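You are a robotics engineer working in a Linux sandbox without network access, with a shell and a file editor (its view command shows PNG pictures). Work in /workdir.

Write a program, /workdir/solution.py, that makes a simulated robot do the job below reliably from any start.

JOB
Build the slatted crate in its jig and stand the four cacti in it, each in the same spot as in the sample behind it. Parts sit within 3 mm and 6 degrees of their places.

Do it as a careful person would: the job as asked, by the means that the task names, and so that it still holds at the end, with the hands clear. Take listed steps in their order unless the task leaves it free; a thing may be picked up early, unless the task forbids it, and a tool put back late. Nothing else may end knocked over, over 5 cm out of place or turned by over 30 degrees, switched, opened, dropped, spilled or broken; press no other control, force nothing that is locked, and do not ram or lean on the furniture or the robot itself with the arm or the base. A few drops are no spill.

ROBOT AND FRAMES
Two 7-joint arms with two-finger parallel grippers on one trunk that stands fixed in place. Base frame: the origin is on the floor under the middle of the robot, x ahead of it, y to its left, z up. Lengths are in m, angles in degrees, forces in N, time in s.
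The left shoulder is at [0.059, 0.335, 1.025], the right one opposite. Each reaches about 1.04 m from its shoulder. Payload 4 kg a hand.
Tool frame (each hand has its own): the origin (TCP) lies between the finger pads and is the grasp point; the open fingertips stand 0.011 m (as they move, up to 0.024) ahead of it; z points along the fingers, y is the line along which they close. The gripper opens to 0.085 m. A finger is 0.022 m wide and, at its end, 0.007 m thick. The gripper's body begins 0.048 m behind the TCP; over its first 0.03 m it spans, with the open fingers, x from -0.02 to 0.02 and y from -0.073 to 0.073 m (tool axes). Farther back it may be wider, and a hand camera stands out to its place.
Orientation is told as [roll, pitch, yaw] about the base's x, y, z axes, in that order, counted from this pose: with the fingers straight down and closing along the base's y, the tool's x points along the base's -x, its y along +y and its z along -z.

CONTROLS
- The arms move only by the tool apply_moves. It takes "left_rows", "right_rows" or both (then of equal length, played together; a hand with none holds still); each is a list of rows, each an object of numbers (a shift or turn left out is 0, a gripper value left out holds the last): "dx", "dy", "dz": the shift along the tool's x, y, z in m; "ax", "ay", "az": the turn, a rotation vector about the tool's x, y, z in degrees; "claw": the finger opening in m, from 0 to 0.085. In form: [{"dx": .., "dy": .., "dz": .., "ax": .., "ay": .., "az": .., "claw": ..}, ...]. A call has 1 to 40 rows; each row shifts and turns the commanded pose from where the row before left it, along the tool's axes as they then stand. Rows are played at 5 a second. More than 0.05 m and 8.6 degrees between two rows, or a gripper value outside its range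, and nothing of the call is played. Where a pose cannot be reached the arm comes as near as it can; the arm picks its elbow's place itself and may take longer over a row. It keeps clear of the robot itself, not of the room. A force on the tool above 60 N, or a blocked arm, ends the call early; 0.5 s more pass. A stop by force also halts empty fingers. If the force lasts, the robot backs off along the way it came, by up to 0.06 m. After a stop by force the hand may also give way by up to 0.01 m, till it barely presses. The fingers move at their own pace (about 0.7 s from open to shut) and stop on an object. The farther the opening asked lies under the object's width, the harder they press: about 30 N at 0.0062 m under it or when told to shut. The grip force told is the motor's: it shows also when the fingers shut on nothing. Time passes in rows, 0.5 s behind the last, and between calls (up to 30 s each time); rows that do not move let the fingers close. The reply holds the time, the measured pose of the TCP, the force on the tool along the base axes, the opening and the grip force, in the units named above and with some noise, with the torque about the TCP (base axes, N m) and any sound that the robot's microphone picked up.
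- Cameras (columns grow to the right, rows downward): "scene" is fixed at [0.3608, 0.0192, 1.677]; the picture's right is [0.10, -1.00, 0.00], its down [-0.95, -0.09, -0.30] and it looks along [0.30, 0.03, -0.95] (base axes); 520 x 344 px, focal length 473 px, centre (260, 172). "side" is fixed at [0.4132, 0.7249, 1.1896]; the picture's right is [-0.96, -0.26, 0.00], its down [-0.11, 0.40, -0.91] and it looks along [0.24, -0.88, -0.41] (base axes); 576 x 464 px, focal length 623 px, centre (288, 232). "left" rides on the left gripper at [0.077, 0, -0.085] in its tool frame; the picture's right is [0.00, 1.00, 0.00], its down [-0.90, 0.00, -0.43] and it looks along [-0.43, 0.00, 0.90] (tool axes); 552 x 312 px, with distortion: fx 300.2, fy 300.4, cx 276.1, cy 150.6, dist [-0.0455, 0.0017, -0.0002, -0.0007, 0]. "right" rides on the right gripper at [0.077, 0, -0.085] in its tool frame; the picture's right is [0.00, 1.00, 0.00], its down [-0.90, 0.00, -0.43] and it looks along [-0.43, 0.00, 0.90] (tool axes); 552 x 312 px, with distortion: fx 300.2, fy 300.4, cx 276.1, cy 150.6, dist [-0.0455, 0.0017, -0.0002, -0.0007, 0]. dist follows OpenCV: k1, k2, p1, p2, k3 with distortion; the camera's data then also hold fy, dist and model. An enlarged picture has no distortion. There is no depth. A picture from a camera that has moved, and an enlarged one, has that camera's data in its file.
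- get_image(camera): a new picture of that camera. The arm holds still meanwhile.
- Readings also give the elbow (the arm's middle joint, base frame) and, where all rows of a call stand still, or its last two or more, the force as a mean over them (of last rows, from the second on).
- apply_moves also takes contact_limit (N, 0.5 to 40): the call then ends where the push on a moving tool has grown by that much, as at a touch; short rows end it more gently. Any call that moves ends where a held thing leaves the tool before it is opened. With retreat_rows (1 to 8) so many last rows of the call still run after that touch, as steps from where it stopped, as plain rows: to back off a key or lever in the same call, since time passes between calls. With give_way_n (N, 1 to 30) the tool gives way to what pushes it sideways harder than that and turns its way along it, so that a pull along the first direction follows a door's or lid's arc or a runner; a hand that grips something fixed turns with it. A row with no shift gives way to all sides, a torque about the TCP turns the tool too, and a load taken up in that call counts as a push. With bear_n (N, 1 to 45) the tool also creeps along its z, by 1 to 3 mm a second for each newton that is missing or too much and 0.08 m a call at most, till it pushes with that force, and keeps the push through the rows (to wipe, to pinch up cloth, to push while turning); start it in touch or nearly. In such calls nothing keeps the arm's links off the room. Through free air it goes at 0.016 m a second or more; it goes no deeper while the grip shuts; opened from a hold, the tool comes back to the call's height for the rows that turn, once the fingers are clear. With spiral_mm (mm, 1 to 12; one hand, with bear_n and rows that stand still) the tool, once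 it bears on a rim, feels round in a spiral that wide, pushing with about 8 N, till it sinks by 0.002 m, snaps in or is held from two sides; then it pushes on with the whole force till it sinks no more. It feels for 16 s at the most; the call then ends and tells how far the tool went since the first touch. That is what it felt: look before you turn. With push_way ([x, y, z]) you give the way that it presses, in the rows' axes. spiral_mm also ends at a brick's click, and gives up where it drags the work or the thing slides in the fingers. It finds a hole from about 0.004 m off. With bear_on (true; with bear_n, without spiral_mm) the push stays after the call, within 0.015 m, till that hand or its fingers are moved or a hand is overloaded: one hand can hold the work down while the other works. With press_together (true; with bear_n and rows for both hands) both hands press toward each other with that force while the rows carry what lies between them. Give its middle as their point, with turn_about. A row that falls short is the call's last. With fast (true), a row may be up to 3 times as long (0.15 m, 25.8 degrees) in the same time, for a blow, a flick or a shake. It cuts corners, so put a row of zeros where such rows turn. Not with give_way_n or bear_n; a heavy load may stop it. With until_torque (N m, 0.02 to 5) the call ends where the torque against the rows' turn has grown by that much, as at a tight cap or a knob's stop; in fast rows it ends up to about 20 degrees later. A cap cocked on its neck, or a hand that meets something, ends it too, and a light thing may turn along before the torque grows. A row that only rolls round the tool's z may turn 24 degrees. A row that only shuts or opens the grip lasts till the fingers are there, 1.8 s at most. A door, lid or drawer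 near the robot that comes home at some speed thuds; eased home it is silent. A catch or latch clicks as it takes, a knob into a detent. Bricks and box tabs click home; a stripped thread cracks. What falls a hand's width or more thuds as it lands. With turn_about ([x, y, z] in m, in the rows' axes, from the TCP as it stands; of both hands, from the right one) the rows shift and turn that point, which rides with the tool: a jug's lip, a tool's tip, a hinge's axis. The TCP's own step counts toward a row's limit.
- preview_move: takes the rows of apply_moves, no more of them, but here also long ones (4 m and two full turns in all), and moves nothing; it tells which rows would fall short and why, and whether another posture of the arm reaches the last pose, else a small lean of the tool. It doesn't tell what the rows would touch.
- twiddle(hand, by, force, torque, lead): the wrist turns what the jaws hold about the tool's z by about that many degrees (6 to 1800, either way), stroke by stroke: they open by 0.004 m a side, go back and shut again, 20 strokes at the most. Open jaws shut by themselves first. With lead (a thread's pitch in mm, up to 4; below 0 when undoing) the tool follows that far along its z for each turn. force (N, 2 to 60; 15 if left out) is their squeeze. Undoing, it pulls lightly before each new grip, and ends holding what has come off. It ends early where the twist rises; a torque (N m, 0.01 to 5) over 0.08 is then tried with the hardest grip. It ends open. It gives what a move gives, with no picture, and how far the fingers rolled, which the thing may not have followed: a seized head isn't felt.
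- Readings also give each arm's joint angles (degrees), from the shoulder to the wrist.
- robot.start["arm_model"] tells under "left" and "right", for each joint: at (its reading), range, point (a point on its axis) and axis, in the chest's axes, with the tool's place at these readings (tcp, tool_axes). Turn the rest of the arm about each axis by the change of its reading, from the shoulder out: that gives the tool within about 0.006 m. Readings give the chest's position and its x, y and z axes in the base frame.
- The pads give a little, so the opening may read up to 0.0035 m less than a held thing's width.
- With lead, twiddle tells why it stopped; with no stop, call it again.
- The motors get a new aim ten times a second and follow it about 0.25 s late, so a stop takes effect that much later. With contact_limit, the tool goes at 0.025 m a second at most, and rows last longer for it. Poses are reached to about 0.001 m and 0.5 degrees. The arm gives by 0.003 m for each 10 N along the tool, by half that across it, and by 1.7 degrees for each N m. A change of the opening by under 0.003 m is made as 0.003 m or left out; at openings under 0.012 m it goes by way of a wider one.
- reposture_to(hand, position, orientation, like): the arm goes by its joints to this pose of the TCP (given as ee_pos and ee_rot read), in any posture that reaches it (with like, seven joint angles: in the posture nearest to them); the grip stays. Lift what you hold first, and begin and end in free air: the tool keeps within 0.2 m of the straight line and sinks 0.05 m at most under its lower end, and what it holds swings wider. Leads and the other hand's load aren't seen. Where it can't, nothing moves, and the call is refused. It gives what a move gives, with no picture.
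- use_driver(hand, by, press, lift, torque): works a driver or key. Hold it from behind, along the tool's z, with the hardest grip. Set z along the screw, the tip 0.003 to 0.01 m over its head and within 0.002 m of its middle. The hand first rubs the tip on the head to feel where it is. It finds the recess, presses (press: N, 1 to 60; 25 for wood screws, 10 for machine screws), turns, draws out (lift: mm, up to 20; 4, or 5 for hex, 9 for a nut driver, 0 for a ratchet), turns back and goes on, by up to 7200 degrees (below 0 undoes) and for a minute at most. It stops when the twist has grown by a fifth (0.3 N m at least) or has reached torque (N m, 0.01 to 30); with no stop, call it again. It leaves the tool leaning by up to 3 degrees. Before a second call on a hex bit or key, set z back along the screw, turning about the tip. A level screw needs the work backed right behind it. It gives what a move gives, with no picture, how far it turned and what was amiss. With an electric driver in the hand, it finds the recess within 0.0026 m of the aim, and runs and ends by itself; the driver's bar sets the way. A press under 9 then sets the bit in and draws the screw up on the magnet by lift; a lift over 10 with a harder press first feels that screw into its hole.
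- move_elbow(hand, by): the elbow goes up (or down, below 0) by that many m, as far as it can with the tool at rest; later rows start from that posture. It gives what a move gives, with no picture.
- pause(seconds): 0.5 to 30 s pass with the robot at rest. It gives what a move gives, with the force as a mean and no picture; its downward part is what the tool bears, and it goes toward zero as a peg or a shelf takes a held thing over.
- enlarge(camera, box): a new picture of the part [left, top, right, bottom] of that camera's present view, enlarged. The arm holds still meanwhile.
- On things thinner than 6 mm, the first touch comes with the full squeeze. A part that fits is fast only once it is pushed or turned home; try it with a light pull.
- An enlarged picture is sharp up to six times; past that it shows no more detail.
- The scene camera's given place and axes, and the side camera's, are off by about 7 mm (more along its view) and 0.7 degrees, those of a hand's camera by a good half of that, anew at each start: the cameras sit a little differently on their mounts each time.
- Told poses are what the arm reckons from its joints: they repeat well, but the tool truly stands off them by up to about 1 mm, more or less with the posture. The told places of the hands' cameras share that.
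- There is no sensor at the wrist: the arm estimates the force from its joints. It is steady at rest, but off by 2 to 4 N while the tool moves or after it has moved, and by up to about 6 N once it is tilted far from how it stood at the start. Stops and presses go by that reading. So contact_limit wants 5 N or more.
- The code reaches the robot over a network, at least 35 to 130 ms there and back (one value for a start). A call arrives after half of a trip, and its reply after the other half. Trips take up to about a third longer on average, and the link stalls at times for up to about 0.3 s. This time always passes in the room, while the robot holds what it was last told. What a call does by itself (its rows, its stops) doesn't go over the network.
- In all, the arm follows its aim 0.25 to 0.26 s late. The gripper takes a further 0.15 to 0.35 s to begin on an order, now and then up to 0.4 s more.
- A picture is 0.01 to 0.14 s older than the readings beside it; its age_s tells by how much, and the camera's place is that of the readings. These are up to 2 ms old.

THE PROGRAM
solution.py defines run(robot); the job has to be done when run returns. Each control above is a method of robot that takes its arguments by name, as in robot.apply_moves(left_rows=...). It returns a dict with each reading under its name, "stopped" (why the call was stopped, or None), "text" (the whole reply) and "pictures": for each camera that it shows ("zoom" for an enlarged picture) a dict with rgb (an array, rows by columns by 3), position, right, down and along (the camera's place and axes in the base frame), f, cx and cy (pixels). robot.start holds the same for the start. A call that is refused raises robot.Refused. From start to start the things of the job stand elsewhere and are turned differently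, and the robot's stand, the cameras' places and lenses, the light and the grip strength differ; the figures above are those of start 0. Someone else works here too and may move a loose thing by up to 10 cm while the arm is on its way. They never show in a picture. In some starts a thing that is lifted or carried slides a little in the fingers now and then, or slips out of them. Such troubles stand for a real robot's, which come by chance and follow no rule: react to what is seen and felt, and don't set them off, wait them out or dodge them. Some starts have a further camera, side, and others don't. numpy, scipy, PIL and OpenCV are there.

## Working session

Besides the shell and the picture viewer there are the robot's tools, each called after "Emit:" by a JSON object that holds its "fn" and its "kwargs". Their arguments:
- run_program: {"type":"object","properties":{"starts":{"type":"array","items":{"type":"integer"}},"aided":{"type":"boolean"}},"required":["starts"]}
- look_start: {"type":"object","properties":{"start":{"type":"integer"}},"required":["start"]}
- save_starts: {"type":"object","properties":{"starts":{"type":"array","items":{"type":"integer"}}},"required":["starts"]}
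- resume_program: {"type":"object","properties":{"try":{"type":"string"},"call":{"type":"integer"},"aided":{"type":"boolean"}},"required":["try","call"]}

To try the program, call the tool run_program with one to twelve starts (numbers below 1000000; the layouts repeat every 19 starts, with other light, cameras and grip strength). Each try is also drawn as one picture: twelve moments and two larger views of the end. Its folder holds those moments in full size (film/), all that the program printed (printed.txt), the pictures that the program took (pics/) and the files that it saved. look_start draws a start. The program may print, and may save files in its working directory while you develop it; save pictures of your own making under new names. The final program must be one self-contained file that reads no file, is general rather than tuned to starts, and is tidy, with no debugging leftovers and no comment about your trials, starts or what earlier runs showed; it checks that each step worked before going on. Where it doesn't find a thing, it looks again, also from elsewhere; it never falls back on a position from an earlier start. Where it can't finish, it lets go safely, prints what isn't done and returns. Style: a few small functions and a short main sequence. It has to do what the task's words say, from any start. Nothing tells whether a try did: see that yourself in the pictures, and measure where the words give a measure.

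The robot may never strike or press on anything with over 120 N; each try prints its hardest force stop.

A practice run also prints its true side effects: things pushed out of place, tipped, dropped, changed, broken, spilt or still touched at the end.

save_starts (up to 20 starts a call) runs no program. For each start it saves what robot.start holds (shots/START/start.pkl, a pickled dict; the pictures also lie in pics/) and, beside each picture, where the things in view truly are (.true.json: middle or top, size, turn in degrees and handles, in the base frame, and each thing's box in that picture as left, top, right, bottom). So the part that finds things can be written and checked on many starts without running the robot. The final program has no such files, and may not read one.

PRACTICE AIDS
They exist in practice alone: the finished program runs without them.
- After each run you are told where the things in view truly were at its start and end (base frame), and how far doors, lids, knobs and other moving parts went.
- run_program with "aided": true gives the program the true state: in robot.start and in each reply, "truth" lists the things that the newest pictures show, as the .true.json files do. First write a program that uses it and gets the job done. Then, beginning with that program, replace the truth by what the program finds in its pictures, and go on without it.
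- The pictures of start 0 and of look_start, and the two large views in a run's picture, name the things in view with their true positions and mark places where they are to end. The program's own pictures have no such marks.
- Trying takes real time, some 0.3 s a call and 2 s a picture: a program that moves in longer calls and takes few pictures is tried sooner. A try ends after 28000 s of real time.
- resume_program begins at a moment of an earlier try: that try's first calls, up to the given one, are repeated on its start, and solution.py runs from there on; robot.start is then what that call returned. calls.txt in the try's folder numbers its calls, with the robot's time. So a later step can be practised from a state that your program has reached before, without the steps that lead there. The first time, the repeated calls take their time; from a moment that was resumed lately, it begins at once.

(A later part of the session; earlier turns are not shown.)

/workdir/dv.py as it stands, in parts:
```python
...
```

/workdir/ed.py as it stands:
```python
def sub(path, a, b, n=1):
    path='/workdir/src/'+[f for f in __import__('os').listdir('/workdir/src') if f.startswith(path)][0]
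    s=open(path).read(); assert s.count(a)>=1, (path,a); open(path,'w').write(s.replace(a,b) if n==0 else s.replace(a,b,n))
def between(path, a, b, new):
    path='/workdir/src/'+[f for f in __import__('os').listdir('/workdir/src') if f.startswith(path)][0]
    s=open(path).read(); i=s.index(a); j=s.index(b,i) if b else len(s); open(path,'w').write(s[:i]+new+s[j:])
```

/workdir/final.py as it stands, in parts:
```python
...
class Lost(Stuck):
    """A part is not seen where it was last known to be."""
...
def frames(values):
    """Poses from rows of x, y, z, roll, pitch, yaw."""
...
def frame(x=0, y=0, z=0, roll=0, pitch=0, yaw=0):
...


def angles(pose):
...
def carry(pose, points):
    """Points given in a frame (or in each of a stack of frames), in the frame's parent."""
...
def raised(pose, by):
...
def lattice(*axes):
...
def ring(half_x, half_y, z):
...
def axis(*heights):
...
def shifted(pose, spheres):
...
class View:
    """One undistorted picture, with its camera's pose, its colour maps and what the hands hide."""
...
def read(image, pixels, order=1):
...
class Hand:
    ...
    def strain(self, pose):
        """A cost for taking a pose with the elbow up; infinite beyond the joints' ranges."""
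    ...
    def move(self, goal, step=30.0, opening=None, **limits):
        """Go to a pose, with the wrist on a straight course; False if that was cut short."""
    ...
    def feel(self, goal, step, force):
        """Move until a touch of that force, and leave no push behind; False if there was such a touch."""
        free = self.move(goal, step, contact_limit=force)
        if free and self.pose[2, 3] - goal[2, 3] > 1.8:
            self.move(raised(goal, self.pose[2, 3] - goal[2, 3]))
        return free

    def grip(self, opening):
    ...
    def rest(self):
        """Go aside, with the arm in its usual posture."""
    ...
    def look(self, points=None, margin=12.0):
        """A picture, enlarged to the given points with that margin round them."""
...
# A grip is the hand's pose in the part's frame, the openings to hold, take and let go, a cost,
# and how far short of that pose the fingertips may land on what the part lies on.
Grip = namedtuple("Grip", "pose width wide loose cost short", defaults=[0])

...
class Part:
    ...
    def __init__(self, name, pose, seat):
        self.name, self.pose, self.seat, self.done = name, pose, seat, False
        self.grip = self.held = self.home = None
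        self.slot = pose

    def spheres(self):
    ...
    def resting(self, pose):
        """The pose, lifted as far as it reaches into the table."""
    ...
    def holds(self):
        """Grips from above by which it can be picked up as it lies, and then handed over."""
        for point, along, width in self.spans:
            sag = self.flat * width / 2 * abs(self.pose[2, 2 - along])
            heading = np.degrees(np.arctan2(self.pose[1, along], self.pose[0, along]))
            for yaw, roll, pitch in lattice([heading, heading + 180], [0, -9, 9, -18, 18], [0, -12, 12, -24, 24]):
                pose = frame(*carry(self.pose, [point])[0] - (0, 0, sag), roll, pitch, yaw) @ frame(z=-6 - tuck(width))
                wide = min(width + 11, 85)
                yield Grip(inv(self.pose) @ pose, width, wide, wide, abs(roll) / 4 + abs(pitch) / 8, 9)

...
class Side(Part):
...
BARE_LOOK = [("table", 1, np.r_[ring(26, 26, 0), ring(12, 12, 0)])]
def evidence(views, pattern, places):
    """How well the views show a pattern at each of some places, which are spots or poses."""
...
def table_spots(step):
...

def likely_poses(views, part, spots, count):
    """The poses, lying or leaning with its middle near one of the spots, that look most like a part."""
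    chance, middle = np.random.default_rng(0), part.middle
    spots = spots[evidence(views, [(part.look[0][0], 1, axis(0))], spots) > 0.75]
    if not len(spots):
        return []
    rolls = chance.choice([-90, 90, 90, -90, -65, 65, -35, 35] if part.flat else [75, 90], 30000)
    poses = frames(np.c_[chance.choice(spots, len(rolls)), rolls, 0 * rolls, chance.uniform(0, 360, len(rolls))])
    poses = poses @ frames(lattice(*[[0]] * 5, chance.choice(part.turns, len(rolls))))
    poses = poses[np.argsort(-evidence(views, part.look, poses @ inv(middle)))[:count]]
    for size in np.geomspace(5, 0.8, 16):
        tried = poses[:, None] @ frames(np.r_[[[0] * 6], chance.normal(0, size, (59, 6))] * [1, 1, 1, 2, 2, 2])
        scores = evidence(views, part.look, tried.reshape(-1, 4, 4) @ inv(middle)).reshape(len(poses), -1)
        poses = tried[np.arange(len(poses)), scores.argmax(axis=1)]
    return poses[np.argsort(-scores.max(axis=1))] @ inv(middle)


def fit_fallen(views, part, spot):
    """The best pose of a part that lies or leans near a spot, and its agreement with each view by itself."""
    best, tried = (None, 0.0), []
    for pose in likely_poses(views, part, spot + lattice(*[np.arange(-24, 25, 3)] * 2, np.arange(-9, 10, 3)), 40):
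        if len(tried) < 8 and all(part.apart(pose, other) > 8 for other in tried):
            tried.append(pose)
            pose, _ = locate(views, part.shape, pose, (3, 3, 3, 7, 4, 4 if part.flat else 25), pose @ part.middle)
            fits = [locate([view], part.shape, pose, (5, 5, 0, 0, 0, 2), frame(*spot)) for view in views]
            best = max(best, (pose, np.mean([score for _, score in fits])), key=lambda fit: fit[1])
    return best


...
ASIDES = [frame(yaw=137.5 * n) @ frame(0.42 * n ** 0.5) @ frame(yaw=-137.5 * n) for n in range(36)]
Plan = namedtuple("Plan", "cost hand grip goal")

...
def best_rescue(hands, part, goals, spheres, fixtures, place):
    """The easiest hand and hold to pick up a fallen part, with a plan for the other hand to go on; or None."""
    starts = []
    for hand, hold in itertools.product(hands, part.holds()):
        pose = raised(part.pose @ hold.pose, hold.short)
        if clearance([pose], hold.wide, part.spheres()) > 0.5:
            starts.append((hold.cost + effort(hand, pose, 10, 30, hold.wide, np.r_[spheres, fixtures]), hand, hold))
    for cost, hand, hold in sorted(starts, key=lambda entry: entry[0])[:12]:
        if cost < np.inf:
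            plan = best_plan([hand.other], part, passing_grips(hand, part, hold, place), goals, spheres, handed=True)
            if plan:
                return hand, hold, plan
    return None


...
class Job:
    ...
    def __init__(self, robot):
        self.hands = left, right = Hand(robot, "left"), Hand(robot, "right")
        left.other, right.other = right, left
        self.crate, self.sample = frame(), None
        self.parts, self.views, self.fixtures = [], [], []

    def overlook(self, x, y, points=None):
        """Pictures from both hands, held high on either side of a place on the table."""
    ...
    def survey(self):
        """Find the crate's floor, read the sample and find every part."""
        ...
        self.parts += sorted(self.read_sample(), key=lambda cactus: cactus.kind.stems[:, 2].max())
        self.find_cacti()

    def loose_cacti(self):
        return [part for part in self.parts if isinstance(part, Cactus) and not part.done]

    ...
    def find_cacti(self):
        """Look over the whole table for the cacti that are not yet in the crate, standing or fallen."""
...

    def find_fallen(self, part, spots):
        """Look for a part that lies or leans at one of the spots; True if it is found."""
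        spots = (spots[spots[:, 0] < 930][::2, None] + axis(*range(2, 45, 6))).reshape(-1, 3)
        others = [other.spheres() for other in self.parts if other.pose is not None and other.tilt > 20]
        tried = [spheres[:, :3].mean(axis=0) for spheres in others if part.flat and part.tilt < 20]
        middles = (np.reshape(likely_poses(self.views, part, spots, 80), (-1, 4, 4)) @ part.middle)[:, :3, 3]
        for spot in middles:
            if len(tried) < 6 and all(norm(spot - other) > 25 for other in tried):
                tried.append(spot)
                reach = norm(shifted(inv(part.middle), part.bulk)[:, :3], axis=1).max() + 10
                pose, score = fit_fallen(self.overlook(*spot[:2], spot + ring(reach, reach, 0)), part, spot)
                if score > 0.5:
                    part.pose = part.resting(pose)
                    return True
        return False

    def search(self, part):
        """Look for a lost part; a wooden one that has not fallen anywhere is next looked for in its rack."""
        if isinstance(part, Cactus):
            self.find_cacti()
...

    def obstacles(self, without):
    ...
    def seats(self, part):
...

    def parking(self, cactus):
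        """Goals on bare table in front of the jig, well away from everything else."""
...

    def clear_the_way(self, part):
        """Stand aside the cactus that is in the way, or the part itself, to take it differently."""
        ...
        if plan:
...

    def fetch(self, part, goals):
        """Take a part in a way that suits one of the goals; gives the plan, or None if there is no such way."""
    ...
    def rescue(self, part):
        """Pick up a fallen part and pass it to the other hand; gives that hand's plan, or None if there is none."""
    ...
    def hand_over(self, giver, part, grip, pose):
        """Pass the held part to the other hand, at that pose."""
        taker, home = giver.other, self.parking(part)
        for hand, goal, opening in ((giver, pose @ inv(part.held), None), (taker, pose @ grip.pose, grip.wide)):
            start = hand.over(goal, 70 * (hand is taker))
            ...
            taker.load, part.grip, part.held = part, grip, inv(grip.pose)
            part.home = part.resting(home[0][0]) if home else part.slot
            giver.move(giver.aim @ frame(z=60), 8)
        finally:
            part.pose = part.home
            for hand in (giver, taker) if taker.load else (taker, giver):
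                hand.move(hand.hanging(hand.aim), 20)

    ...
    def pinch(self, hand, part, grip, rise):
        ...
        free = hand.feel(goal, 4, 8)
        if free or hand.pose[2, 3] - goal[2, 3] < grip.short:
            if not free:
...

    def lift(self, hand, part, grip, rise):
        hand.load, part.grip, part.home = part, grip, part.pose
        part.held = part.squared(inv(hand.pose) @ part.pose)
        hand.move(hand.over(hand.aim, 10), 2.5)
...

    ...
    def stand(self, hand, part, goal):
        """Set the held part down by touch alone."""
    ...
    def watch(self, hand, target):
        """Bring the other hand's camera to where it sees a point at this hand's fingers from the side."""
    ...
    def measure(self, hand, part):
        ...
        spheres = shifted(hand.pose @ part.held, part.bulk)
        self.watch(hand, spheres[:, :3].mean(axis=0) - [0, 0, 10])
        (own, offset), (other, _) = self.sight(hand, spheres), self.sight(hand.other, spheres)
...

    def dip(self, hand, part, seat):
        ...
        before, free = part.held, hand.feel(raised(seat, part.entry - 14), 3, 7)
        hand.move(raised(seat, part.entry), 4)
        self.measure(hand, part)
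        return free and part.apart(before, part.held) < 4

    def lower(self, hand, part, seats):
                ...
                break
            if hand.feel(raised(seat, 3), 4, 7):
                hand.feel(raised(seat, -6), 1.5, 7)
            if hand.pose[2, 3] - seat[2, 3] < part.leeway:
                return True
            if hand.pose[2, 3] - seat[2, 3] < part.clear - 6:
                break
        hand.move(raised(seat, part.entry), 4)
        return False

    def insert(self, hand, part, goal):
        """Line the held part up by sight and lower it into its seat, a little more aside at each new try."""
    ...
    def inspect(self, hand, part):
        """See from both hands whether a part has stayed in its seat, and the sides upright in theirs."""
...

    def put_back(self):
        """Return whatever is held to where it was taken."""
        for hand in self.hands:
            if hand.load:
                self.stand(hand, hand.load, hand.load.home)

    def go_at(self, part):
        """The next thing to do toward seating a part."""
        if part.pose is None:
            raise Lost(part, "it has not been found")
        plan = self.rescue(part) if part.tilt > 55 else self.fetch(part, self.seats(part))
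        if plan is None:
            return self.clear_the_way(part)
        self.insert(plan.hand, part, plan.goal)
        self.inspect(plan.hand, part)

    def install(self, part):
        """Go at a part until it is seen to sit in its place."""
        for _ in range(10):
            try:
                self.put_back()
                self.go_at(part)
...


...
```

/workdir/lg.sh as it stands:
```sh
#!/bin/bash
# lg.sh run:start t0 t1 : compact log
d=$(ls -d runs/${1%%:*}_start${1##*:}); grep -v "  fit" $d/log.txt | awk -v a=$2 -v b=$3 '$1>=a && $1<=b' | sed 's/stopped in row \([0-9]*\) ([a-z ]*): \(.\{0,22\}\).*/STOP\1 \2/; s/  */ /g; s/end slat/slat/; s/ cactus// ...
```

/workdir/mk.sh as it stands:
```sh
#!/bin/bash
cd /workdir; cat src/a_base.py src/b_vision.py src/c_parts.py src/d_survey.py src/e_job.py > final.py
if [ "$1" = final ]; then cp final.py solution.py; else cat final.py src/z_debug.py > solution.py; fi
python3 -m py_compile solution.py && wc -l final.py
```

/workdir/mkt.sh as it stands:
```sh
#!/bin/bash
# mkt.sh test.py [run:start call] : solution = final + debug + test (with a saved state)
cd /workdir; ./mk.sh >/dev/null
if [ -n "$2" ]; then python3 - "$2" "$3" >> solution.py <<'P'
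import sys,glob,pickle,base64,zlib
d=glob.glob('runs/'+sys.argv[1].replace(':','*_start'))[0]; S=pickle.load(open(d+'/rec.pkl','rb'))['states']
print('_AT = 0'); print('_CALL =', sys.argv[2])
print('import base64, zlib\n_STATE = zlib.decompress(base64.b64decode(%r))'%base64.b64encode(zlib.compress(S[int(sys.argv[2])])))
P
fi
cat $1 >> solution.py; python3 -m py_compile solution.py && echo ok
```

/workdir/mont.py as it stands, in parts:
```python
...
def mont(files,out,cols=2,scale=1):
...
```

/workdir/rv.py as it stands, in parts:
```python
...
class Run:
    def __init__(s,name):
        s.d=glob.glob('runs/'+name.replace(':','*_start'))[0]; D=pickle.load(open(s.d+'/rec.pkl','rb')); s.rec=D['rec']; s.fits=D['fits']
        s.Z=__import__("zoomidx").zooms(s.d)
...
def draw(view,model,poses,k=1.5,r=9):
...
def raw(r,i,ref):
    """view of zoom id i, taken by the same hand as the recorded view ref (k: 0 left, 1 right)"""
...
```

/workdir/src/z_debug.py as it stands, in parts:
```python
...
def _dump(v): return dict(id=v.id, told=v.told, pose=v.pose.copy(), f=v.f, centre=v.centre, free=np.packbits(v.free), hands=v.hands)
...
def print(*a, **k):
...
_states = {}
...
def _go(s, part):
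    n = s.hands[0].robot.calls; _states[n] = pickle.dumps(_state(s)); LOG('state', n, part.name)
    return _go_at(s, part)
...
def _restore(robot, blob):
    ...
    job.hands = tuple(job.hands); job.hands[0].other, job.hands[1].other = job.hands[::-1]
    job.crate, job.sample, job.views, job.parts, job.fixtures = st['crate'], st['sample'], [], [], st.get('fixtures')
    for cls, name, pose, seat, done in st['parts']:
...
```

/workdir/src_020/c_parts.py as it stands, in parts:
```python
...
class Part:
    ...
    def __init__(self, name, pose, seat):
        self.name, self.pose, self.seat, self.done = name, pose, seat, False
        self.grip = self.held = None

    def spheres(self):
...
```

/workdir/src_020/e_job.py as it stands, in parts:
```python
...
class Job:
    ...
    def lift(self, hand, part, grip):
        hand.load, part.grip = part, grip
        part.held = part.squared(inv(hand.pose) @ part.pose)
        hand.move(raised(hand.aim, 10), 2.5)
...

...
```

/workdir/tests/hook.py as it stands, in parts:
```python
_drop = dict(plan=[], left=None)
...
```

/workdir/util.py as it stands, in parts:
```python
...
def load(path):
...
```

View /workdir/v/a.png

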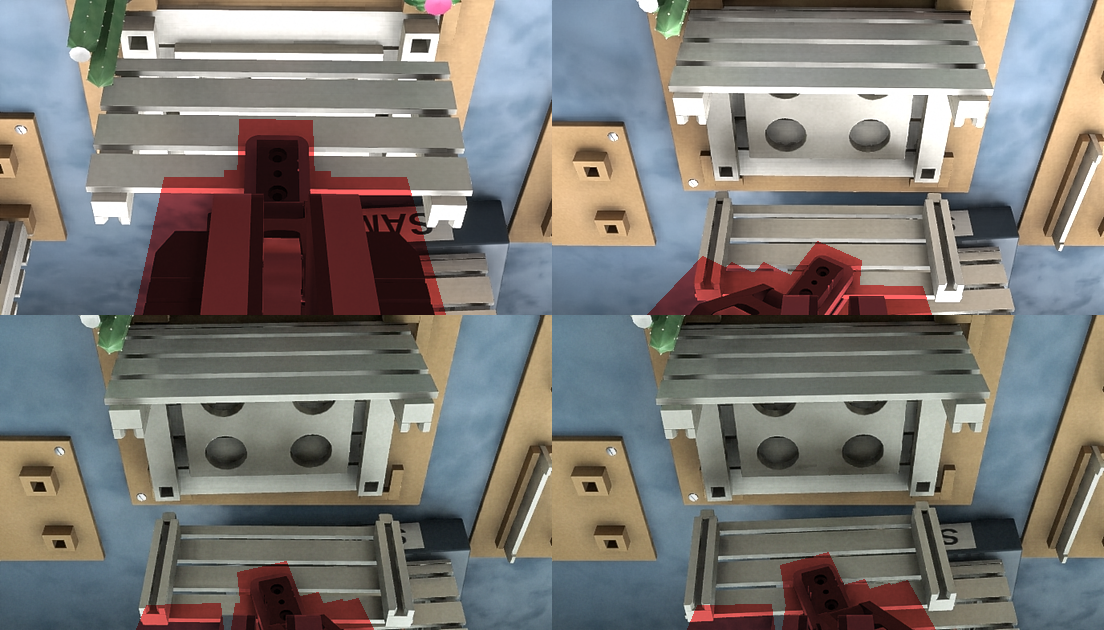

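```bash
cd /workdir; cp -r src src_024; cat > e5.py <<'E'
from ed import *
sub('a','''            self.move(raised(goal, self.pose[2, 3] - goal[2, 3]))
''','''            self.move(self.pose)
''')
sub('c','''# and how far short of that pose the fingertips may land on what the part lies on.
Grip = namedtuple("Grip", "pose width wide loose cost short", defaults=[0])''','''# and whether it is one for a fallen part, where the fingertips may land on what the part lies on.
Grip = namedtuple("Grip", "pose width wide loose cost fallen", defaults=[False])''')
sub('c','abs(roll) / 4 + abs(pitch) / 8, 9)','abs(roll) / 4 + abs(pitch) / 8, True)')
sub('c','''        self.grip = self.held = self.home = None
''','''        self.grip = self.held = None
''')
sub('e','pose = raised(part.pose @ hold.pose, hold.short)','pose = raised(part.pose @ hold.pose, LANDING)')
sub('e','''Plan = namedtuple''','''LANDING = 9
Plan = namedtuple''')
sub('e','''goal[2, 3] < grip.short:''','''goal[2, 3] < LANDING * grip.fallen:''')
sub('e','''        hand.load, part.grip, part.home = part, grip, part.pose
''','''        hand.load, part.grip = part, grip
''')
sub('e','''        taker, home = giver.other, self.parking(part)
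''','''        taker, lying = giver.other, part.pose
''')
sub('e','''            part.home = part.resting(home[0][0]) if home else part.slot
''','')
sub('e','''            part.pose = part.home
''','''            part.pose = lying
''')
between('e','    def parking(','    def clear_the_way(','''    def parking(self, part):
        """Goals where a part can stand aside: across the battens, in its rack, or on bare table before the jig."""
        if isinstance(part, Side):
            return [(self.crate @ frame(z=68, yaw=angles(part.seat)[2]), 0.0)]
        if isinstance(part, Slat):
            return [(part.slot @ frame(yaw=turn), 0.0) for turn in part.turns]
        spots = carry(self.crate, lattice(np.arange(-165, -104, 15), np.arange(-280, 61, 10), [-18]))
        gaps = norm(spots[:, None, :2] - self.obstacles([])[:, :2], axis=2).min(axis=1)
        bare = evidence(self.views, BARE_LOOK, spots) > 0.6
        scores = np.minimum(gaps, 90) * bare - 0.02 * norm(spots - self.crate[:3, 3], axis=1)
        return [(frame(*spots[scores.argmax()], yaw=turn), 0.0) for turn in part.turns if scores.max() > 30]

''')
between('e','    def put_back(','    def install(','''    def put_back(self):
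        """Set down whatever is held: as it lay, or where it can stand."""
        for hand in self.hands:
            part = hand.load
            if part:
                goals = [(part.pose, 0.0)] if part.grip.fallen else self.parking(part) or self.seats(part)
                self.stand(hand, part, min(goals, key=lambda goal: hand.strain(goal[0] @ inv(part.held)))[0])

    def go_at(self, part):
        """The next thing to do toward seating a part."""
        if part.pose is None:
            raise Lost(part, "it has not been found")
        plan = self.fetch(part, self.seats(part)) if part.tilt < 55 else None
        if plan is None and part.tilt > 20:
            plan = self.rescue(part)
        if plan is None:
            return self.clear_the_way(part)
        self.insert(plan.hand, part, plan.goal)
        self.inspect(plan.hand, part)

''')
sub('e','self.watch(hand, spheres[:, :3].mean(axis=0) - [0, 0, 10])','self.watch(hand, spheres[:, :3].mean(axis=0) + [0, 0, 20])')
between('e','            if hand.feel(raised(seat, 3), 4, 7):','        hand.move(raised(seat, part.entry), 4)\n        return False','''            hand.feel(raised(seat, 3), 4, 7)
            if hand.pose[2, 3] - seat[2, 3] < part.leeway + 1.8:
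                hand.feel(raised(seat, -6), 1.5, 7)
            if hand.pose[2, 3] - seat[2, 3] < part.leeway:
                return True
            if hand.pose[2, 3] - seat[2, 3] < part.clear - 6:
                hand.move(raised(hand.aim, 8), 2)
                break
''')
between('e','    def find_fallen(','    def search(','''    def find_fallen(self, part, spots):
        """Look for a part that lies or leans at one of the spots; True if it is found."""
        spots = (spots[spots[:, 0] < 930][::2, None] + axis(*range(2, 45, 6))).reshape(-1, 3)
        if not isinstance(part, Cactus):
            spots = spots[evidence(self.first_views, [("pale", 1, axis(0))], spots) < 0.75]
        known = [other for other in self.parts if other is not part and other.pose is not None]
        tried = [(other.pose @ other.middle)[:3, 3] for other in known if other.tilt > 20 and other.name == part.name]
        reach, best = norm(shifted(inv(part.middle), part.bulk)[:, :3], axis=1).max() + 10, (None, 0.45)
        for pose in likely_poses(self.views, part, spots, 80):
            spot = (pose @ part.middle)[:3, 3]
            if len(tried) < 5 and best[1] < 0.58 and all(norm(spot - other) > 25 for other in tried):
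                tried.append(spot)
                views = self.overlook(*spot[:2], spot + ring(reach, reach, 0))
                best = max(best, fit_fallen(views, part, spot), key=lambda fit: fit[1])
        if best[0] is not None:
            part.pose = part.resting(best[0])
        return best[0] is not None

''')
sub('e','''        self.find_cacti()

    def loose''','''        self.find_cacti()
        self.first_views = self.views

    def loose''')
sub('e','self.parts, self.views, self.fixtures = [], [], []','self.parts, self.fixtures, self.views, self.first_views = [], [], [], []')
sub('z',"job.crate, job.sample, job.views, job.parts, job.fixtures = st['crate'], st['sample'], [], [], st.get('fixtures')","job.crate, job.sample, job.views, job.parts, job.fixtures = st['crate'], st['sample'], [], [], st.get('fixtures'); job.first_views = []")
E
python3 e5.py; ./mk.sh; grep -n "home\|\.short" final.py; ./lg.sh 024:16 310 341 | grep -v plan | head -20; ./lg.sh 024:16 120 170 | tail -12
```

```text
1368 final.py
 311 L40 look_ov [210] side d [-3.1 4.1 0 0 0 4.3] 0.34 [732.4 60.7 807. 0 0 -84.6] true [754. 51. 769.] top 802 yaw -84.0 tilt 46
 311 PRINT side: it is not where it was seen
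 340 fallen [233, 234] side [532.5 433.9 785.7] [509.1 440.2 799.9 -41.5 -11.1 92.8] 0.63
 340 state 234 side
 340 PRINT side: there is no room to take it
 340 state 234 side
 340 PRINT side: there is no room to take it
 340 state 234 side
 340 PRINT side: there is no room to take it
 340 state 234 side
 340 PRINT side: there is no room to take it
 340 state 234 side
 340 PRINT side: there is no room to take it
 340 state 234 side
 340 PRINT side: there is no room to take it
 340 state 234 side
 340 PRINT side: there is no room to take it
 340 PRINT Not done: the side is not in its place
 170 state 126 side
 170 plan side 1.1 right [0 0 -270.] [0 0 -90.2] 3 [627.3 59.9 806.9] 0.0s
```

```bash
cd /workdir; cat > t39.py <<'E'
import sys,warnings; warnings.simplefilter('ignore')
from rv import *
r=Run(sys.argv[1]); D=pickle.load(open(r.d+'/rec.pkl','rb')); ids=sorted(r.Z)
F=[f for f in r.fits if f['views'][0]['id']>r.fits[0]['views'][0]['id']+3][0]; ref=F['views']; k=ids.index(ref[0]['id'])
first=[raw(r,ids[k-4+j],(ref[j%2],j%2)) for j in range(4)]
x=D['extra'][0]; k=ids.index(x['views'][0]['id']); now=[raw(r,ids[k-4+j],(ref[j%2],j%2)) for j in range(4)]
print([v.id for v in first+now]); st=pickle.loads(D['states'][max(D['states'])])
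spots=table_spots(3)
for box in (st['sample'],st['crate']): spots=spots[(np.abs(carry(inv(box),spots)[:,:2])>[58,72]).any(axis=1)]
spots=(spots[spots[:,0]<930][::2,None]+axis(*range(2,45,6))).reshape(-1,3)
t=time.time(); spots=spots[evidence(first,[("pale",1,axis(0))],spots)<0.75]; part=Side('side',None,frame())
P=likely_poses(now,part,spots,80); print(time.time()-t); tried=[]
for p,s,s0 in zip(P,evidence(now,part.look,P),evidence(first,part.look,P)):
    m=(p@part.middle)[:3,3]
    if all(norm(m-o)>25 for o in tried): tried.append(m); print(np.round(m),np.round(angles(p)),'%.2f %.2f'%(s,s0))
mont([draw(v,part.shape,[P[0]],1,4) for v in now],'v/a.png',2,1)
E
python3 t39.py 024:1; python3 t39.py 024:16
```

```text
[85, 86, 93, 94, 186, 187, 194, 195]
1.302884817123413
[ 807. -305.  746.] [-71.  -4. -41.] 0.86 0.13
[538. 310. 729.] [ 50.  19. -87.] 0.58 0.58
[ 823. -319.  732.] [ 71.  10. 143.] 0.56 -0.01
[777. 371. 766.] [37. -2. 87.] 0.55 0.54
[579. 251. 767.] [-87.   7. 180.] 0.55 0.53
[ 801. -240.  785.] [51.  2. 34.] 0.53 0.27
[794. 392. 744.] [35.  0. 89.] 0.53 0.52
[544. 290. 760.] [-90.  -1. -89.] 0.51 0.51
[519. 294. 754.] [-91.  -1.  90.] 0.50 0.49
[ 822. -267.  773.] [  76.    7. -127.] 0.50 0.26
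[587. 309. 769.] [ 102.   -2. -180.] 0.50 0.49
[585. 268. 785.] [79.  3. -4.] 0.48 0.46
[762. 258. 766.] [-43.  30. -88.] 0.45 0.42
[528. 286. 781.] [73.  3. 76.] 0.45 0.44
[635.   2. 737.] [-106.    0.   83.] 0.44 0.40
[ 770. -284.  776.] [-72.   5. -51.] 0.42 0.13
[ 778. -251.  758.] [-92.  -3. -94.] 0.42 0.10
[904. 368. 756.] [ 108.   -4. -105.] 0.40 0.38
[878. 371. 759.] [-71.   8. -94.] 0.39 0.39
(1104, 630) [(552, 315), (552, 315), (552, 315), (552, 315)]
[85, 86, 93, 94, 217, 218, 225, 226]
1.448561191558838
[594. 419. 736.] [-93.   1.  -1.] 0.58 0.56
[582. 402. 762.] [ -92.    4. -179.] 0.58 0.59
[588. 413. 788.] [87.  8. -2.] 0.52 0.52
[744.  54. 753.] [-64.   3. -85.] 0.51 0.05
[721.  17. 755.] [-107.  -20.    3.] 0.50 0.18
[766.  52. 765.] [-104.    4.   91.] 0.50 -0.08
[741.  11. 739.] [-117.   -8.    1.] 0.49 0.08
[785.  20. 769.] [-91. -23.  47.] 0.43 0.21
[636. 154. 758.] [ 88.  -2. -90.] 0.41 0.33
[779.  49. 793.] [  69.   12. -104.] 0.40 0.14
[648. 151. 735.] [-77.   0. 100.] 0.40 0.36
[763. -12. 769.] [-33.  -1.  90.] 0.39 0.34
[621. 305. 762.] [-93.  29. -90.] 0.37 0.35
[638. 245. 739.] [ 90.   1. -83.] 0.33 0.35
[738.  87. 743.] [-92.  -1. 170.] 0.33 0.18
[741.  17. 771.] [ 87.   3. -12.] 0.32 -0.01
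(1104, 630) [(552, 315), (552, 315), (552, 315), (552, 315)]
```

View /workdir/v/a.png

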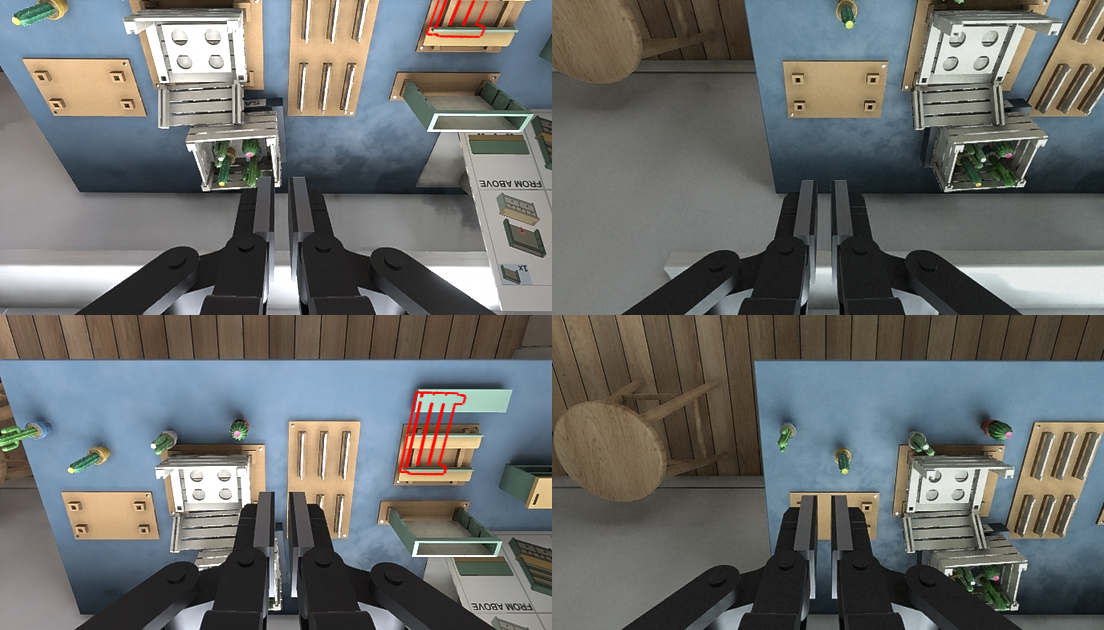

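```bash
cd /workdir; cat > e6.py <<'E'
from ed import *
between('d','def likely_poses(','def fit_fallen(','''def likely_poses(views, part, spots, count, earlier=()):
    """The poses, lying or leaning near the spots, that look most like a part and did not in some earlier views."""
    def likeness(middles):
        poses = middles.reshape(-1, 4, 4) @ inv(part.middle)
        before = evidence(earlier, part.look, poses).clip(0) if earlier else 0
        return (evidence(views, part.look, poses) - 0.8 * before).reshape(middles.shape[:-2])

    chance = np.random.default_rng(0)
    spots = spots[evidence(views, [(part.look[0][0], 1, axis(0))], spots) > 0.75]
    if not len(spots):
        return []
    rolls = chance.choice([-90, 90, 90, -90, -65, 65, -35, 35] if part.flat else [75, 90], 30000)
    poses = frames(np.c_[chance.choice(spots, len(rolls)), rolls, 0 * rolls, chance.uniform(0, 360, len(rolls))])
    poses = poses @ frames(lattice(*[[0]] * 5, chance.choice(part.turns, len(rolls))))
    poses = poses[np.argsort(-likeness(poses))[:count]]
    for size in np.geomspace(5, 0.8, 16):
        tried = poses[:, None] @ frames(np.r_[[[0] * 6], chance.normal(0, size, (59, 6))] * [1, 1, 1, 2, 2, 2])
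        scores = likeness(tried)
        poses = tried[np.arange(len(poses)), scores.argmax(axis=1)]
    scores = scores.max(axis=1)
    return poses[np.argsort(-scores)[:(scores > 0.3).sum()]] @ inv(part.middle)


''')
sub('e','''        if not isinstance(part, Cactus):
            spots = spots[evidence(self.first_views, [("pale", 1, axis(0))], spots) < 0.75]
''','')
sub('e','likely_poses(self.views, part, spots, 80)','likely_poses(self.views, part, spots, 80, self.first_views)')
sub('z','''    n = s.hands[0].robot.calls; _states[n]''','''    if 'views' not in _states: _states['views'] = pickle.dumps([(cv2.imencode('.jpg', v.rgb.astype('u1'), [1, 97])[1].tobytes(), _dump(v)) for v in s.first_views])
    n = s.hands[0].robot.calls; _states[n]''')
sub('z',"job.first_views = []","""job.first_views = []
    for jpg, v in pickle.loads(_VIEWS) if '_VIEWS' in globals() else []:
        t = v['told']; job.first_views.append(View(dict(rgb=cv2.imdecode(np.frombuffer(jpg, 'u1'), 1), right=t[:3, 0], down=t[:3, 1], along=t[:3, 2], position=t[:3, 3] / 1000, f=v['f'], cx=v['centre'][0] + .5, cy=v['centre'][1] + .5), inv(t) @ v['pose'], v['hands']))
    job.views = job.first_views""")
E
python3 e6.py; python3 - <<'E'
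s=open('/workdir/mkt.sh').read()
s=s.replace("P\nfi","if 'views' in S: print('_VIEWS = base64.b64decode(%r)'%base64.b64encode(S['views']))\nP\nfi")
open('/workdir/mkt.sh','w').write(s)
s=open('/workdir/t39.py').read()
s=s.replace("""spots=spots[evidence(first,[("pale",1,axis(0))],spots)<0.75]; ""","").replace("spots,80)","spots,80,first)").replace("max(D['states'])","max(k for k in D['states'] if k!='views')")
open('/workdir/t39.py','w').write(s)
E
./mk.sh; python3 t39.py 024:1; python3 t39.py 024:16
```

```text
1372 final.py
[85, 86, 93, 94, 186, 187, 194, 195]
2.4297473430633545
[ 807. -304.  744.] [-66.  -6. -38.] 0.85 0.07
[ 794. -299.  768.] [114.  -5. -41.] 0.80 0.04
[ 817. -318.  722.] [-96.  -3. -36.] 0.57 0.00
[ 777. -281.  755.] [-75.  35. -41.] 0.48 -0.17
[ 829. -318.  747.] [ 95. -11. 146.] 0.47 0.01
[ 780. -254.  747.] [26. -4. 86.] 0.43 -0.01
[ 875. -319.  751.] [-132.   11. -150.] 0.43 0.01
[ 853. -299.  744.] [ 97.  -5. -94.] 0.41 -0.02
[ 794. -241.  780.] [-133.    4. -147.] 0.40 0.01
[ 748. -288.  739.] [111. -19. 167.] 0.35 -0.01
[ 726. -288.  757.] [  77.   11. -137.] 0.31 -0.06
(1104, 630) [(552, 315), (552, 315), (552, 315), (552, 315)]
[85, 86, 93, 94, 217, 218, 225, 226]
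2.392897844314575
[736.  54. 767.] [41. -3. 96.] 0.53 0.00
[776.  45. 752.] [-117.    8.   88.] 0.51 -0.13
[756.  48. 734.] [ -66.  -11. -101.] 0.42 -0.01
[729.  20. 758.] [  99.   10. -176.] 0.41 0.01
[787.   5. 749.] [ 85.  23. -56.] 0.39 -0.08
[760.  12. 750.] [ 93.  -9. 175.] 0.38 0.00
[790.  34. 722.] [68. 12. 86.] 0.34 -0.01
[759. -13. 760.] [  84.   -2. -127.] 0.35 0.01
[781.  -3. 725.] [ 83. -25. 148.] 0.32 -0.06
[789.  22. 770.] [ -41.   16. -142.] 0.32 -0.00
[743.  78. 735.] [-116.   -3.  137.] 0.30 -0.01
(1104, 630) [(552, 315), (552, 315), (552, 315), (552, 315)]
```

```bash
cd /workdir; cat > t40.py <<'E'
import sys
from rv import *
for name in sys.argv[1:]:
    r=Run(name); D=pickle.load(open(r.d+'/rec.pkl','rb')); ids=sorted(r.Z)
    F=[f for f in r.fits if f['spot'][2]<731][0]; ref=F['views']; k=ids.index(ref[0]['id'])
    first=[raw(r,ids[k-4+j],(ref[j%2],j%2)) for j in range(4)]
    dump=lambda v: dict(id=v.id,told=v.told,pose=v.pose,f=v.f,centre=v.centre,hands=[(v.told@inv(inv(ref[0]['hands'][0][0])@ref[0]['told']),6)])
    D['states']['views']=pickle.dumps([(cv2.imencode('.jpg',v.rgb.astype('u1'),[1,97])[1].tobytes(),dump(v)) for v in first]); pickle.dump(D,open(r.d+'/rec.pkl','wb'))
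    print(name,[v.id for v in first]); os.system('grep " state " %s/log.txt | awk \'{printf "%%s:%%s ", $3, $4}\'; echo'%r.d)
E
python3 t40.py 024:0 024:1 024:7 024:16
cat > tests/t.py <<'E'
def _run(robot):
    job = _restore(robot, _STATE)
    job.install(job.parts[1])
    for h in job.hands: h.rest()
E
./mkt.sh tests/t.py 024:16 206
```

```text
134:side 162:side 200:end 228:end 258:end 288:end 318:end 349:end 379:barrel 405:column 434:cluster 460:saguaro 478:saguaro 
134:side 163:side 175:side 203:side 258:end 286:end 316:end 346:end 376:end 406:end 436:barrel 462:column 492:cluster 519:cluster 541:saguaro 
122:side 148:side 177:end 207:end 237:end 267:end 297:end 328:end 358:barrel 383:column 409:cluster 435:saguaro 
126:side 152:side 176:side 206:side 234:side 234:side 234:side 234:side 234:side 234:side 234:side 
024:0 [85, 86, 93, 94]
024:1 [85, 86, 93, 94]
024:7 [81, 82, 89, 90]
024:16 [85, 86, 93, 94]
ok
```

Emit:
{"fn": "resume_program", "kwargs": {"try": "024_start16", "call": 206, "aided": true}}

```text
start 16: the program ran to its end; ended at 631 s after 234 calls; force stops 0; side effects: none; picture: runs/025_start16/film.png
truly, at the start (base frame, m): slatted crate side middle [0.726, -0.135, 0.769], turned -90.0 degrees; slatted crate side middle [0.774, -0.135, 0.769], turned -90.0 degrees; eared end slat middle [0.626, 0.281, 0.744], turned -90.0 degrees; eared end slat middle [0.626, 0.245, 0.744], turned -90.0 degrees; eared end slat middle [0.626, 0.209, 0.744], turned -90.0 degrees; eared end slat middle [0.74, 0.281, 0.744], turned -90.0 degrees; eared end slat middle [0.74, 0.245, 0.744], turned -90.0 degrees; eared end slat middle [0.74, 0.209, 0.744], turned -90.0 degrees; big potted barrel cactus middle [0.577, 0.111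, 0.76], turned 159.0 degrees; big potted cluster cactus middle [0.597, -0.006, 0.77], turned -15.0 degrees; big potted saguaro cactus middle [0.582, -0.21, 0.777], turned 175.0 degrees; big potted column cactus middle [0.624, -0.123, 0.772], turned -45.0 degrees; crate floor middle [0.678, 0.06, 0.742], turned -90.0 degrees; dresser cornice middle [0.537, 0.45, 0.739], turned -90.0 degrees; dresser shelf middle [0.601, 0.435, 0.748], turned -90.0 degrees; dresser shelf middle [0.659, 0.435, 0.748], turned -90.0 degrees
truly, at the end (base frame, m): slatted crate side middle [0.635, 0.057, 0.776], turned 90.0 degrees; slatted crate side middle [0.723, 0.056, 0.777], turned -90.0 degrees; eared end slat middle [0.626, 0.281, 0.744], turned -90.0 degrees; eared end slat middle [0.626, 0.245, 0.744], turned -90.0 degrees; eared end slat middle [0.626, 0.209, 0.744], turned -90.0 degrees; eared end slat middle [0.74, 0.281, 0.744], turned -90.0 degrees; eared end slat middle [0.74, 0.245, 0.744], turned -90.0 degrees; eared end slat middle [0.74, 0.209, 0.744], turned -90.0 degrees; big potted barrel cactus middle [0.577, 0.111, 0.76], turned 159.0 degrees; big potted cluster cactus middle [0.597, -0.006, 0.77], turned -15.0 degrees; big potted saguaro cactus middle [0.582, -0.21, 0.777], turned 175.0 degrees; big potted column cactus middle [0.624, -0.123, 0.772], turned -45.0 degrees; dresser cornice middle [0.537, 0.45, 0.739], turned -90.0 degrees; dresser shelf middle [0.601, 0.435, 0.748], turned -90.0 degrees; dresser shelf middle [0.659, 0.435, 0.748], turned -90.0 degrees; plate rack middle [0.74, 0.435, 0.787], turned -90.0 degrees
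side: it is not where it was seen
```

```bash
cd /workdir; ./lg.sh 025:16 0 900 "xxxx" | cut -c1-150 | awk '!/measure/ || ++n%3==1' | head -70
```

```text
 304 state 206 side
 304 plan side 1.7 left [0 15. 91.2] [0 15. 89.8] 3 [728.5 59.6 806.9] 0.1s
 311 L0 look_ov [210] side d [-2.6 4.8 0 0 0 1.5] 0.37 [733.1 60.2 806.9 0 0 -87.3] true [754. 51. 769.] top 802 yaw -84.0 tilt 46
 311 PRINT side: it is not where it was seen
 339 fallen [233, 234] side [743. 55.2 756.1] [787.6 53.5 782. -47.1 4.6 -83.2] 0.80
 339 state 234 side
 339 plan side None 0.0s
 339 plan side None 0.0s
 339 plan side None 0.0s
 339 plan side None 0.0s
 339 plan side None 0.0s
 339 plan side 2.8 right [-53.1 24.1 -106.8] [0 30. -90.2] 3 [728.5 59.6 806.9] 0.2s
 339 rescue left w 12 [751.4 108.7 762. 0 -24. 2.6] meet [656.1 -35.4 908.9 -11.9 -38. -58.7] [617.4 -70. 927.9 -35.3 19. -167.7] 0.5s
 354 L1 look_ov [240] side d [-1. 1.3 0 0 0 0.3] 0.72 [786.5 54.9 782. -47.1 4.6 -82.9] true [754. 51. 769.] top 802 yaw -84.0 tilt 46
 354 L2 look_ov [240] side d [-3.1 -0.5 3.6 -1.2 -1. -1. ] 0.84 [783.1 54.4 785.9 -46.2 3.2 -83.9] true [754. 51. 769.] top 802 yaw -84.0 tilt 46
 354 plan side None 0.0s
 354 plan side None 0.0s
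 354 plan side None 0.0s
 354 plan side None 0.0s
 354 plan side None 0.0s
 354 plan side None 0.0s
 354 plan side None 0.0s
 354 plan side None 0.0s
 354 plan side None 0.0s
 354 plan side None 0.0s
 354 plan side 2.9 right [-51.6 23.2 -107. ] [0 30. -90.2] 3 [728.5 59.6 806.9] 0.2s
 354 rescue left w 12 [747.8 109.8 764.3 0 -24. 3. ] meet [656.6 -36.1 908.1 -11.7 -37.2 -58.4] [617.4 -70. 927.9 -34.8 18.2 -168.4] 0.6s
 356 L3 look_ov [242] side d [0.1 -0.1 0 0 0 -0.1] 0.83 [783.1 54.2 785.9 -46.2 3.2 -83.9] true [754. 51. 769.] top 802 yaw -84.0 tilt 46
 356 L4 look_ov [242] side d [-0.5 -0.2 0.4 -0.6 -1. -0.8] 0.86 [782.3 54. 786.7 -45.3 2.5 -84.7] true [754. 51. 769.] top 802 yaw -84.0 tilt 46
 360 #244 l 8 [738.7 109.4 786.6] F [1.1, -1.1, 3.6] w 22.8 g 0.5 
 362 #245 l [739. 109.8 787. ] F [1.9, -1.3, 2.8] w 12.0 g 29.6 
 396 #258 r 8 [615.3 -84.6 946. ] F [0.4, -0.9, 1.4] w 24.8 g 0.1 
 398 #259 r [616.3 -85. 945.7] F [2.8, -3.8, 0.3] w 3.2 g 36.6 
 399 #260 l [654.4 -21. 928.5] F [0.2, 0.4, 1.6] w 23.2 g 0.0 
 427 L5 sight [271] marks d [-0.8 -3.8 0 0 0 -0.4] 0.93 
 427 L6 sight [272] marks d [1.9 -3.2 0 0 0 1.5] 0.98 
 427 L7 measure [271, 272] side d [1.6 1.1 -6.7 0 2.7 0 ] 0.99 [730.9 60.6 827.9 0.3 2.9 -89.9] true [723. 58. 797.] top 833 yaw -90.0 tilt 1
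 428 L10 sight [274] marks d [-0.8 -3.8 0 0 0 -0.3] 0.97 
 428 L11 sight [275] marks d [2. -3.3 0 0 0 1.5] 0.99 
 428 L12 measure [274, 275] side d [0.6 0.8 -0.1 0 -0.2 0 ] 0.97 [728.7 59.5 835.2 -0.2 -0.4 -90.5] true [720. 55. 804.] top 840 yaw -91.0 tilt 2
 432 #277 r 7 [727.3 52.4 822.3] F [0.0, -2.3, 1.3] w 3.2 g 35.8 STOP4 the force on the tool 
 434 #279 r 7 [727.2 52.3 822.3] F [1.3, -1.0, 2.3] w 3.2 g 35.4 STOP4 the force on the tool 
 437 #281 r 7 [727.5 51.2 822.2] F [0.4, -2.4, 2.1] w 3.2 g 36.0 STOP4 the force on the tool 
 440 #283 r 7 [727.6 51.9 822.4] F [-0.4, -1.8, 0.6] w 3.2 g 35.4 STOP4 the force on the tool 
 442 #285 r 7 [725.5 52.5 822.3] F [0.4, -2.5, 1.6] w 3.2 g 35.6 STOP4 the force on the tool 
 445 #287 r 7 [727.8 51.1 822.1] F [0.9, -3.3, 5.4] w 3.2 g 35.8 
 448 L15 sight [290] marks d [-0.7 -3.7 0 0 0 -0.2] 0.97 
 448 L16 sight [291] marks d [2.2 -3. 0 0 0 1.7] 0.99 
 448 L17 measure [290, 291] side d [0 1. -0.4 0 -0.5 0 ] 0.99 [729.1 58.8 835.5 0.4 -0.6 -90.2] true [721. 54. 805.] top 841 yaw -90.0 tilt 2
 451 #293 r 7 [727.1 52.9 822.1] F [-0.8, -1.6, 6.5] w 3.2 g 35.3 
 455 #296 r 7 [726.1 50.6 822.2] F [1.1, -1.5, 3.5] w 3.2 g 35.5 STOP4 the force on the tool 
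 457 #298 r 7 [728.2 52.4 821.9] F [-0.4, -2.2, 6.4] w 3.2 g 36.0 
 461 #301 r 7 [726.2 52.9 822.2] F [-1.1, -3.9, 2.6] w 3.2 g 35.7 STOP4 the force on the tool 
 463 #303 r 7 [727.7 50.6 822. ] F [0.5, -1.4, 5.8] w 3.2 g 35.7 
 467 #306 r 7 [727.3 53.3 821.9] F [0.1, -1.1, 2.7] w 3.2 g 35.5 STOP4 the force on the tool 
 469 L20 sight [308] marks d [-0.1 -3.4 0 0 0 -0.2] 0.98 
 469 L21 sight [309] marks d [2.8 -2.7 0 0 0 1.8] 0.99 
 469 L22 measure [308, 309] side d [-0.1 0.9 0.3 0 -0.6 0 ] 0.98 [728.1 60.7 835.8 0.1 -0.6 -90.2] true [721. 56. 805.] top 842 yaw -90.0 tilt 2
 472 #311 r 7 [726.5 51.5 822.1] F [-0.7, -1.9, 6.1] w 3.2 g 35.5 
 476 #314 r 7 [729.1 51.8 822. ] F [1.0, -1.2, 2.6] w 3.2 g 35.3 STOP4 the force on the tool 
 478 #316 r 7 [727.2 53.6 821.9] F [0.6, -2.8, 6.0] w 3.2 g 35.3 
 482 #319 r 7 [727.7 50.8 822. ] F [1.8, 1.8, 4.5] w 3.2 g 36.0 
 485 #322 r 7 [729.2 52.6 821.8] F [-0.9, -1.3, 2.0] w 3.2 g 35.8 STOP4 the force on the tool 
 488 #324 r 7 [725.9 52.2 821.9] F [-0.1, -3.9, 1.5] w 3.2 g 35.7 STOP4 the force on the tool 
 490 L25 sight [326] marks d [0.2 -3.3 0 0 0 0 ] 0.95 
 490 L26 sight [327] marks d [3.2 -2.8 0 0 0 1.9] 0.99 
 490 L27 measure [326, 327] side d [-0.3 0.8 0 0 -0.8 0 ] 0.99 [726.3 59.8 835.8 0.3 -0.7 -90.3] true [719. 56. 805.] top 842 yaw -90.0 tilt 2
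 493 #329 r 7 [729.6 50.9 821.4] F [0.9, -2.7, 5.8] w 3.2 g 35.8 
 497 #332 r 7 [728.4 54.1 821.1] F [-0.7, -1.1, 4.4] w 3.2 g 35.7 
 500 #335 r 7 [727.2 49.7 821.6] F [0.1, -1.6, 2.2] w 3.2 g 35.7 STOP4 the force on the tool 
```

```bash
cd /workdir; cat tests/hook.py > tests/t.py; cat >> tests/t.py <<'E'
def _run(robot):
    job = _restore(robot, _STATE)
    for part, n in zip(job.parts[8:], (20, 20, 24, 18)):
        _drop['plan'] = [n]
        try: job.install(part)
        except Stuck as e: print('FAILED', e); job.put_back()
    for h in job.hands: h.rest()
E
./mkt.sh tests/t.py 024:7 358
```

```text
ok
```

Emit:
{"fn": "resume_program", "kwargs": {"try": "024_start7", "call": 358, "aided": true}}

```text
start 7: the program ran to its end; ended at 1169 s after 279 calls; force stops 0; side effects: none; picture: runs/026_start7/film.png
truly, at the start (base frame, m): slatted crate side middle [0.727, -0.235, 0.769], turned -90.0 degrees; slatted crate side middle [0.775, -0.235, 0.769], turned -90.0 degrees; eared end slat middle [0.626, 0.181, 0.744], turned -90.0 degrees; eared end slat middle [0.626, 0.145, 0.744], turned -90.0 degrees; eared end slat middle [0.626, 0.109, 0.744], turned -90.0 degrees; eared end slat middle [0.74, 0.181, 0.744], turned -90.0 degrees; eared end slat middle [0.74, 0.145, 0.744], turned -90.0 degrees; eared end slat middle [0.74, 0.109, 0.744], turned -90.0 degrees; big potted barrel cactus middle [0.529, -0.092, 0.76], turned 3.0 degrees; big potted cluster cactus middle [0.653, -0.175, 0.77], turned -149.0 degrees; big potted saguaro cactus middle [0.519, -0.03, 0.777], turned -167.0 degrees; big potted column cactus middle [0.566, 0.032, 0.772], turned -39.0 degrees; dresser shelf middle [0.601, 0.335, 0.748], turned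 -90.0 degrees; dresser cornice middle [0.537, 0.35, 0.739], turned -90.0 degrees; dresser shelf middle [0.659, 0.335, 0.748], turned -90.0 degrees; plate rack middle [0.74, 0.335, 0.787], turned -90.0 degrees
truly, at the end (base frame, m): slatted crate side middle [0.634, -0.039, 0.773], turned 90.0 degrees; slatted crate side middle [0.723, -0.04, 0.773], turned -90.0 degrees; eared end slat middle [0.679, -0.098, 0.795], turned -90.0 degrees; eared end slat middle [0.678, -0.098, 0.776], turned -90.0 degrees; eared end slat middle [0.678, -0.098, 0.757], turned -90.0 degrees; eared end slat middle [0.679, 0.018, 0.795], turned -90.0 degrees; eared end slat middle [0.679, 0.018, 0.776], turned -90.0 degrees; eared end slat middle [0.679, 0.018, 0.757], turned -90.0 degrees; big potted barrel cactus middle [0.661, -0.016, 0.769], turned -18.0 degrees; big potted cluster cactus middle [0.661, -0.063, 0.779], turned 60.0 degrees; big potted saguaro cactus middle [0.696, -0.017, 0.786], turned 148.0 degrees; big potted column cactus middle [0.697, -0.063, 0.781], turned -80.0 degrees; dresser cornice middle [0.537, 0.35, 0.739], turned -90.0 degrees; dresser shelf middle [0.601, 0.335, 0.748], turned -90.0 degrees; dresser shelf middle [0.659, 0.335, 0.748], turned -90.0 degrees; dresser base middle [0.668, 0.525, 0.765], turned -90.0 degrees
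barrel cactus: it slipped out of the fingers
column cactus: it slipped out of the fingers
cluster cactus: it slipped out of the fingers
cluster cactus: it is not where it was seen
saguaro cactus: it slipped out of the fingers
```

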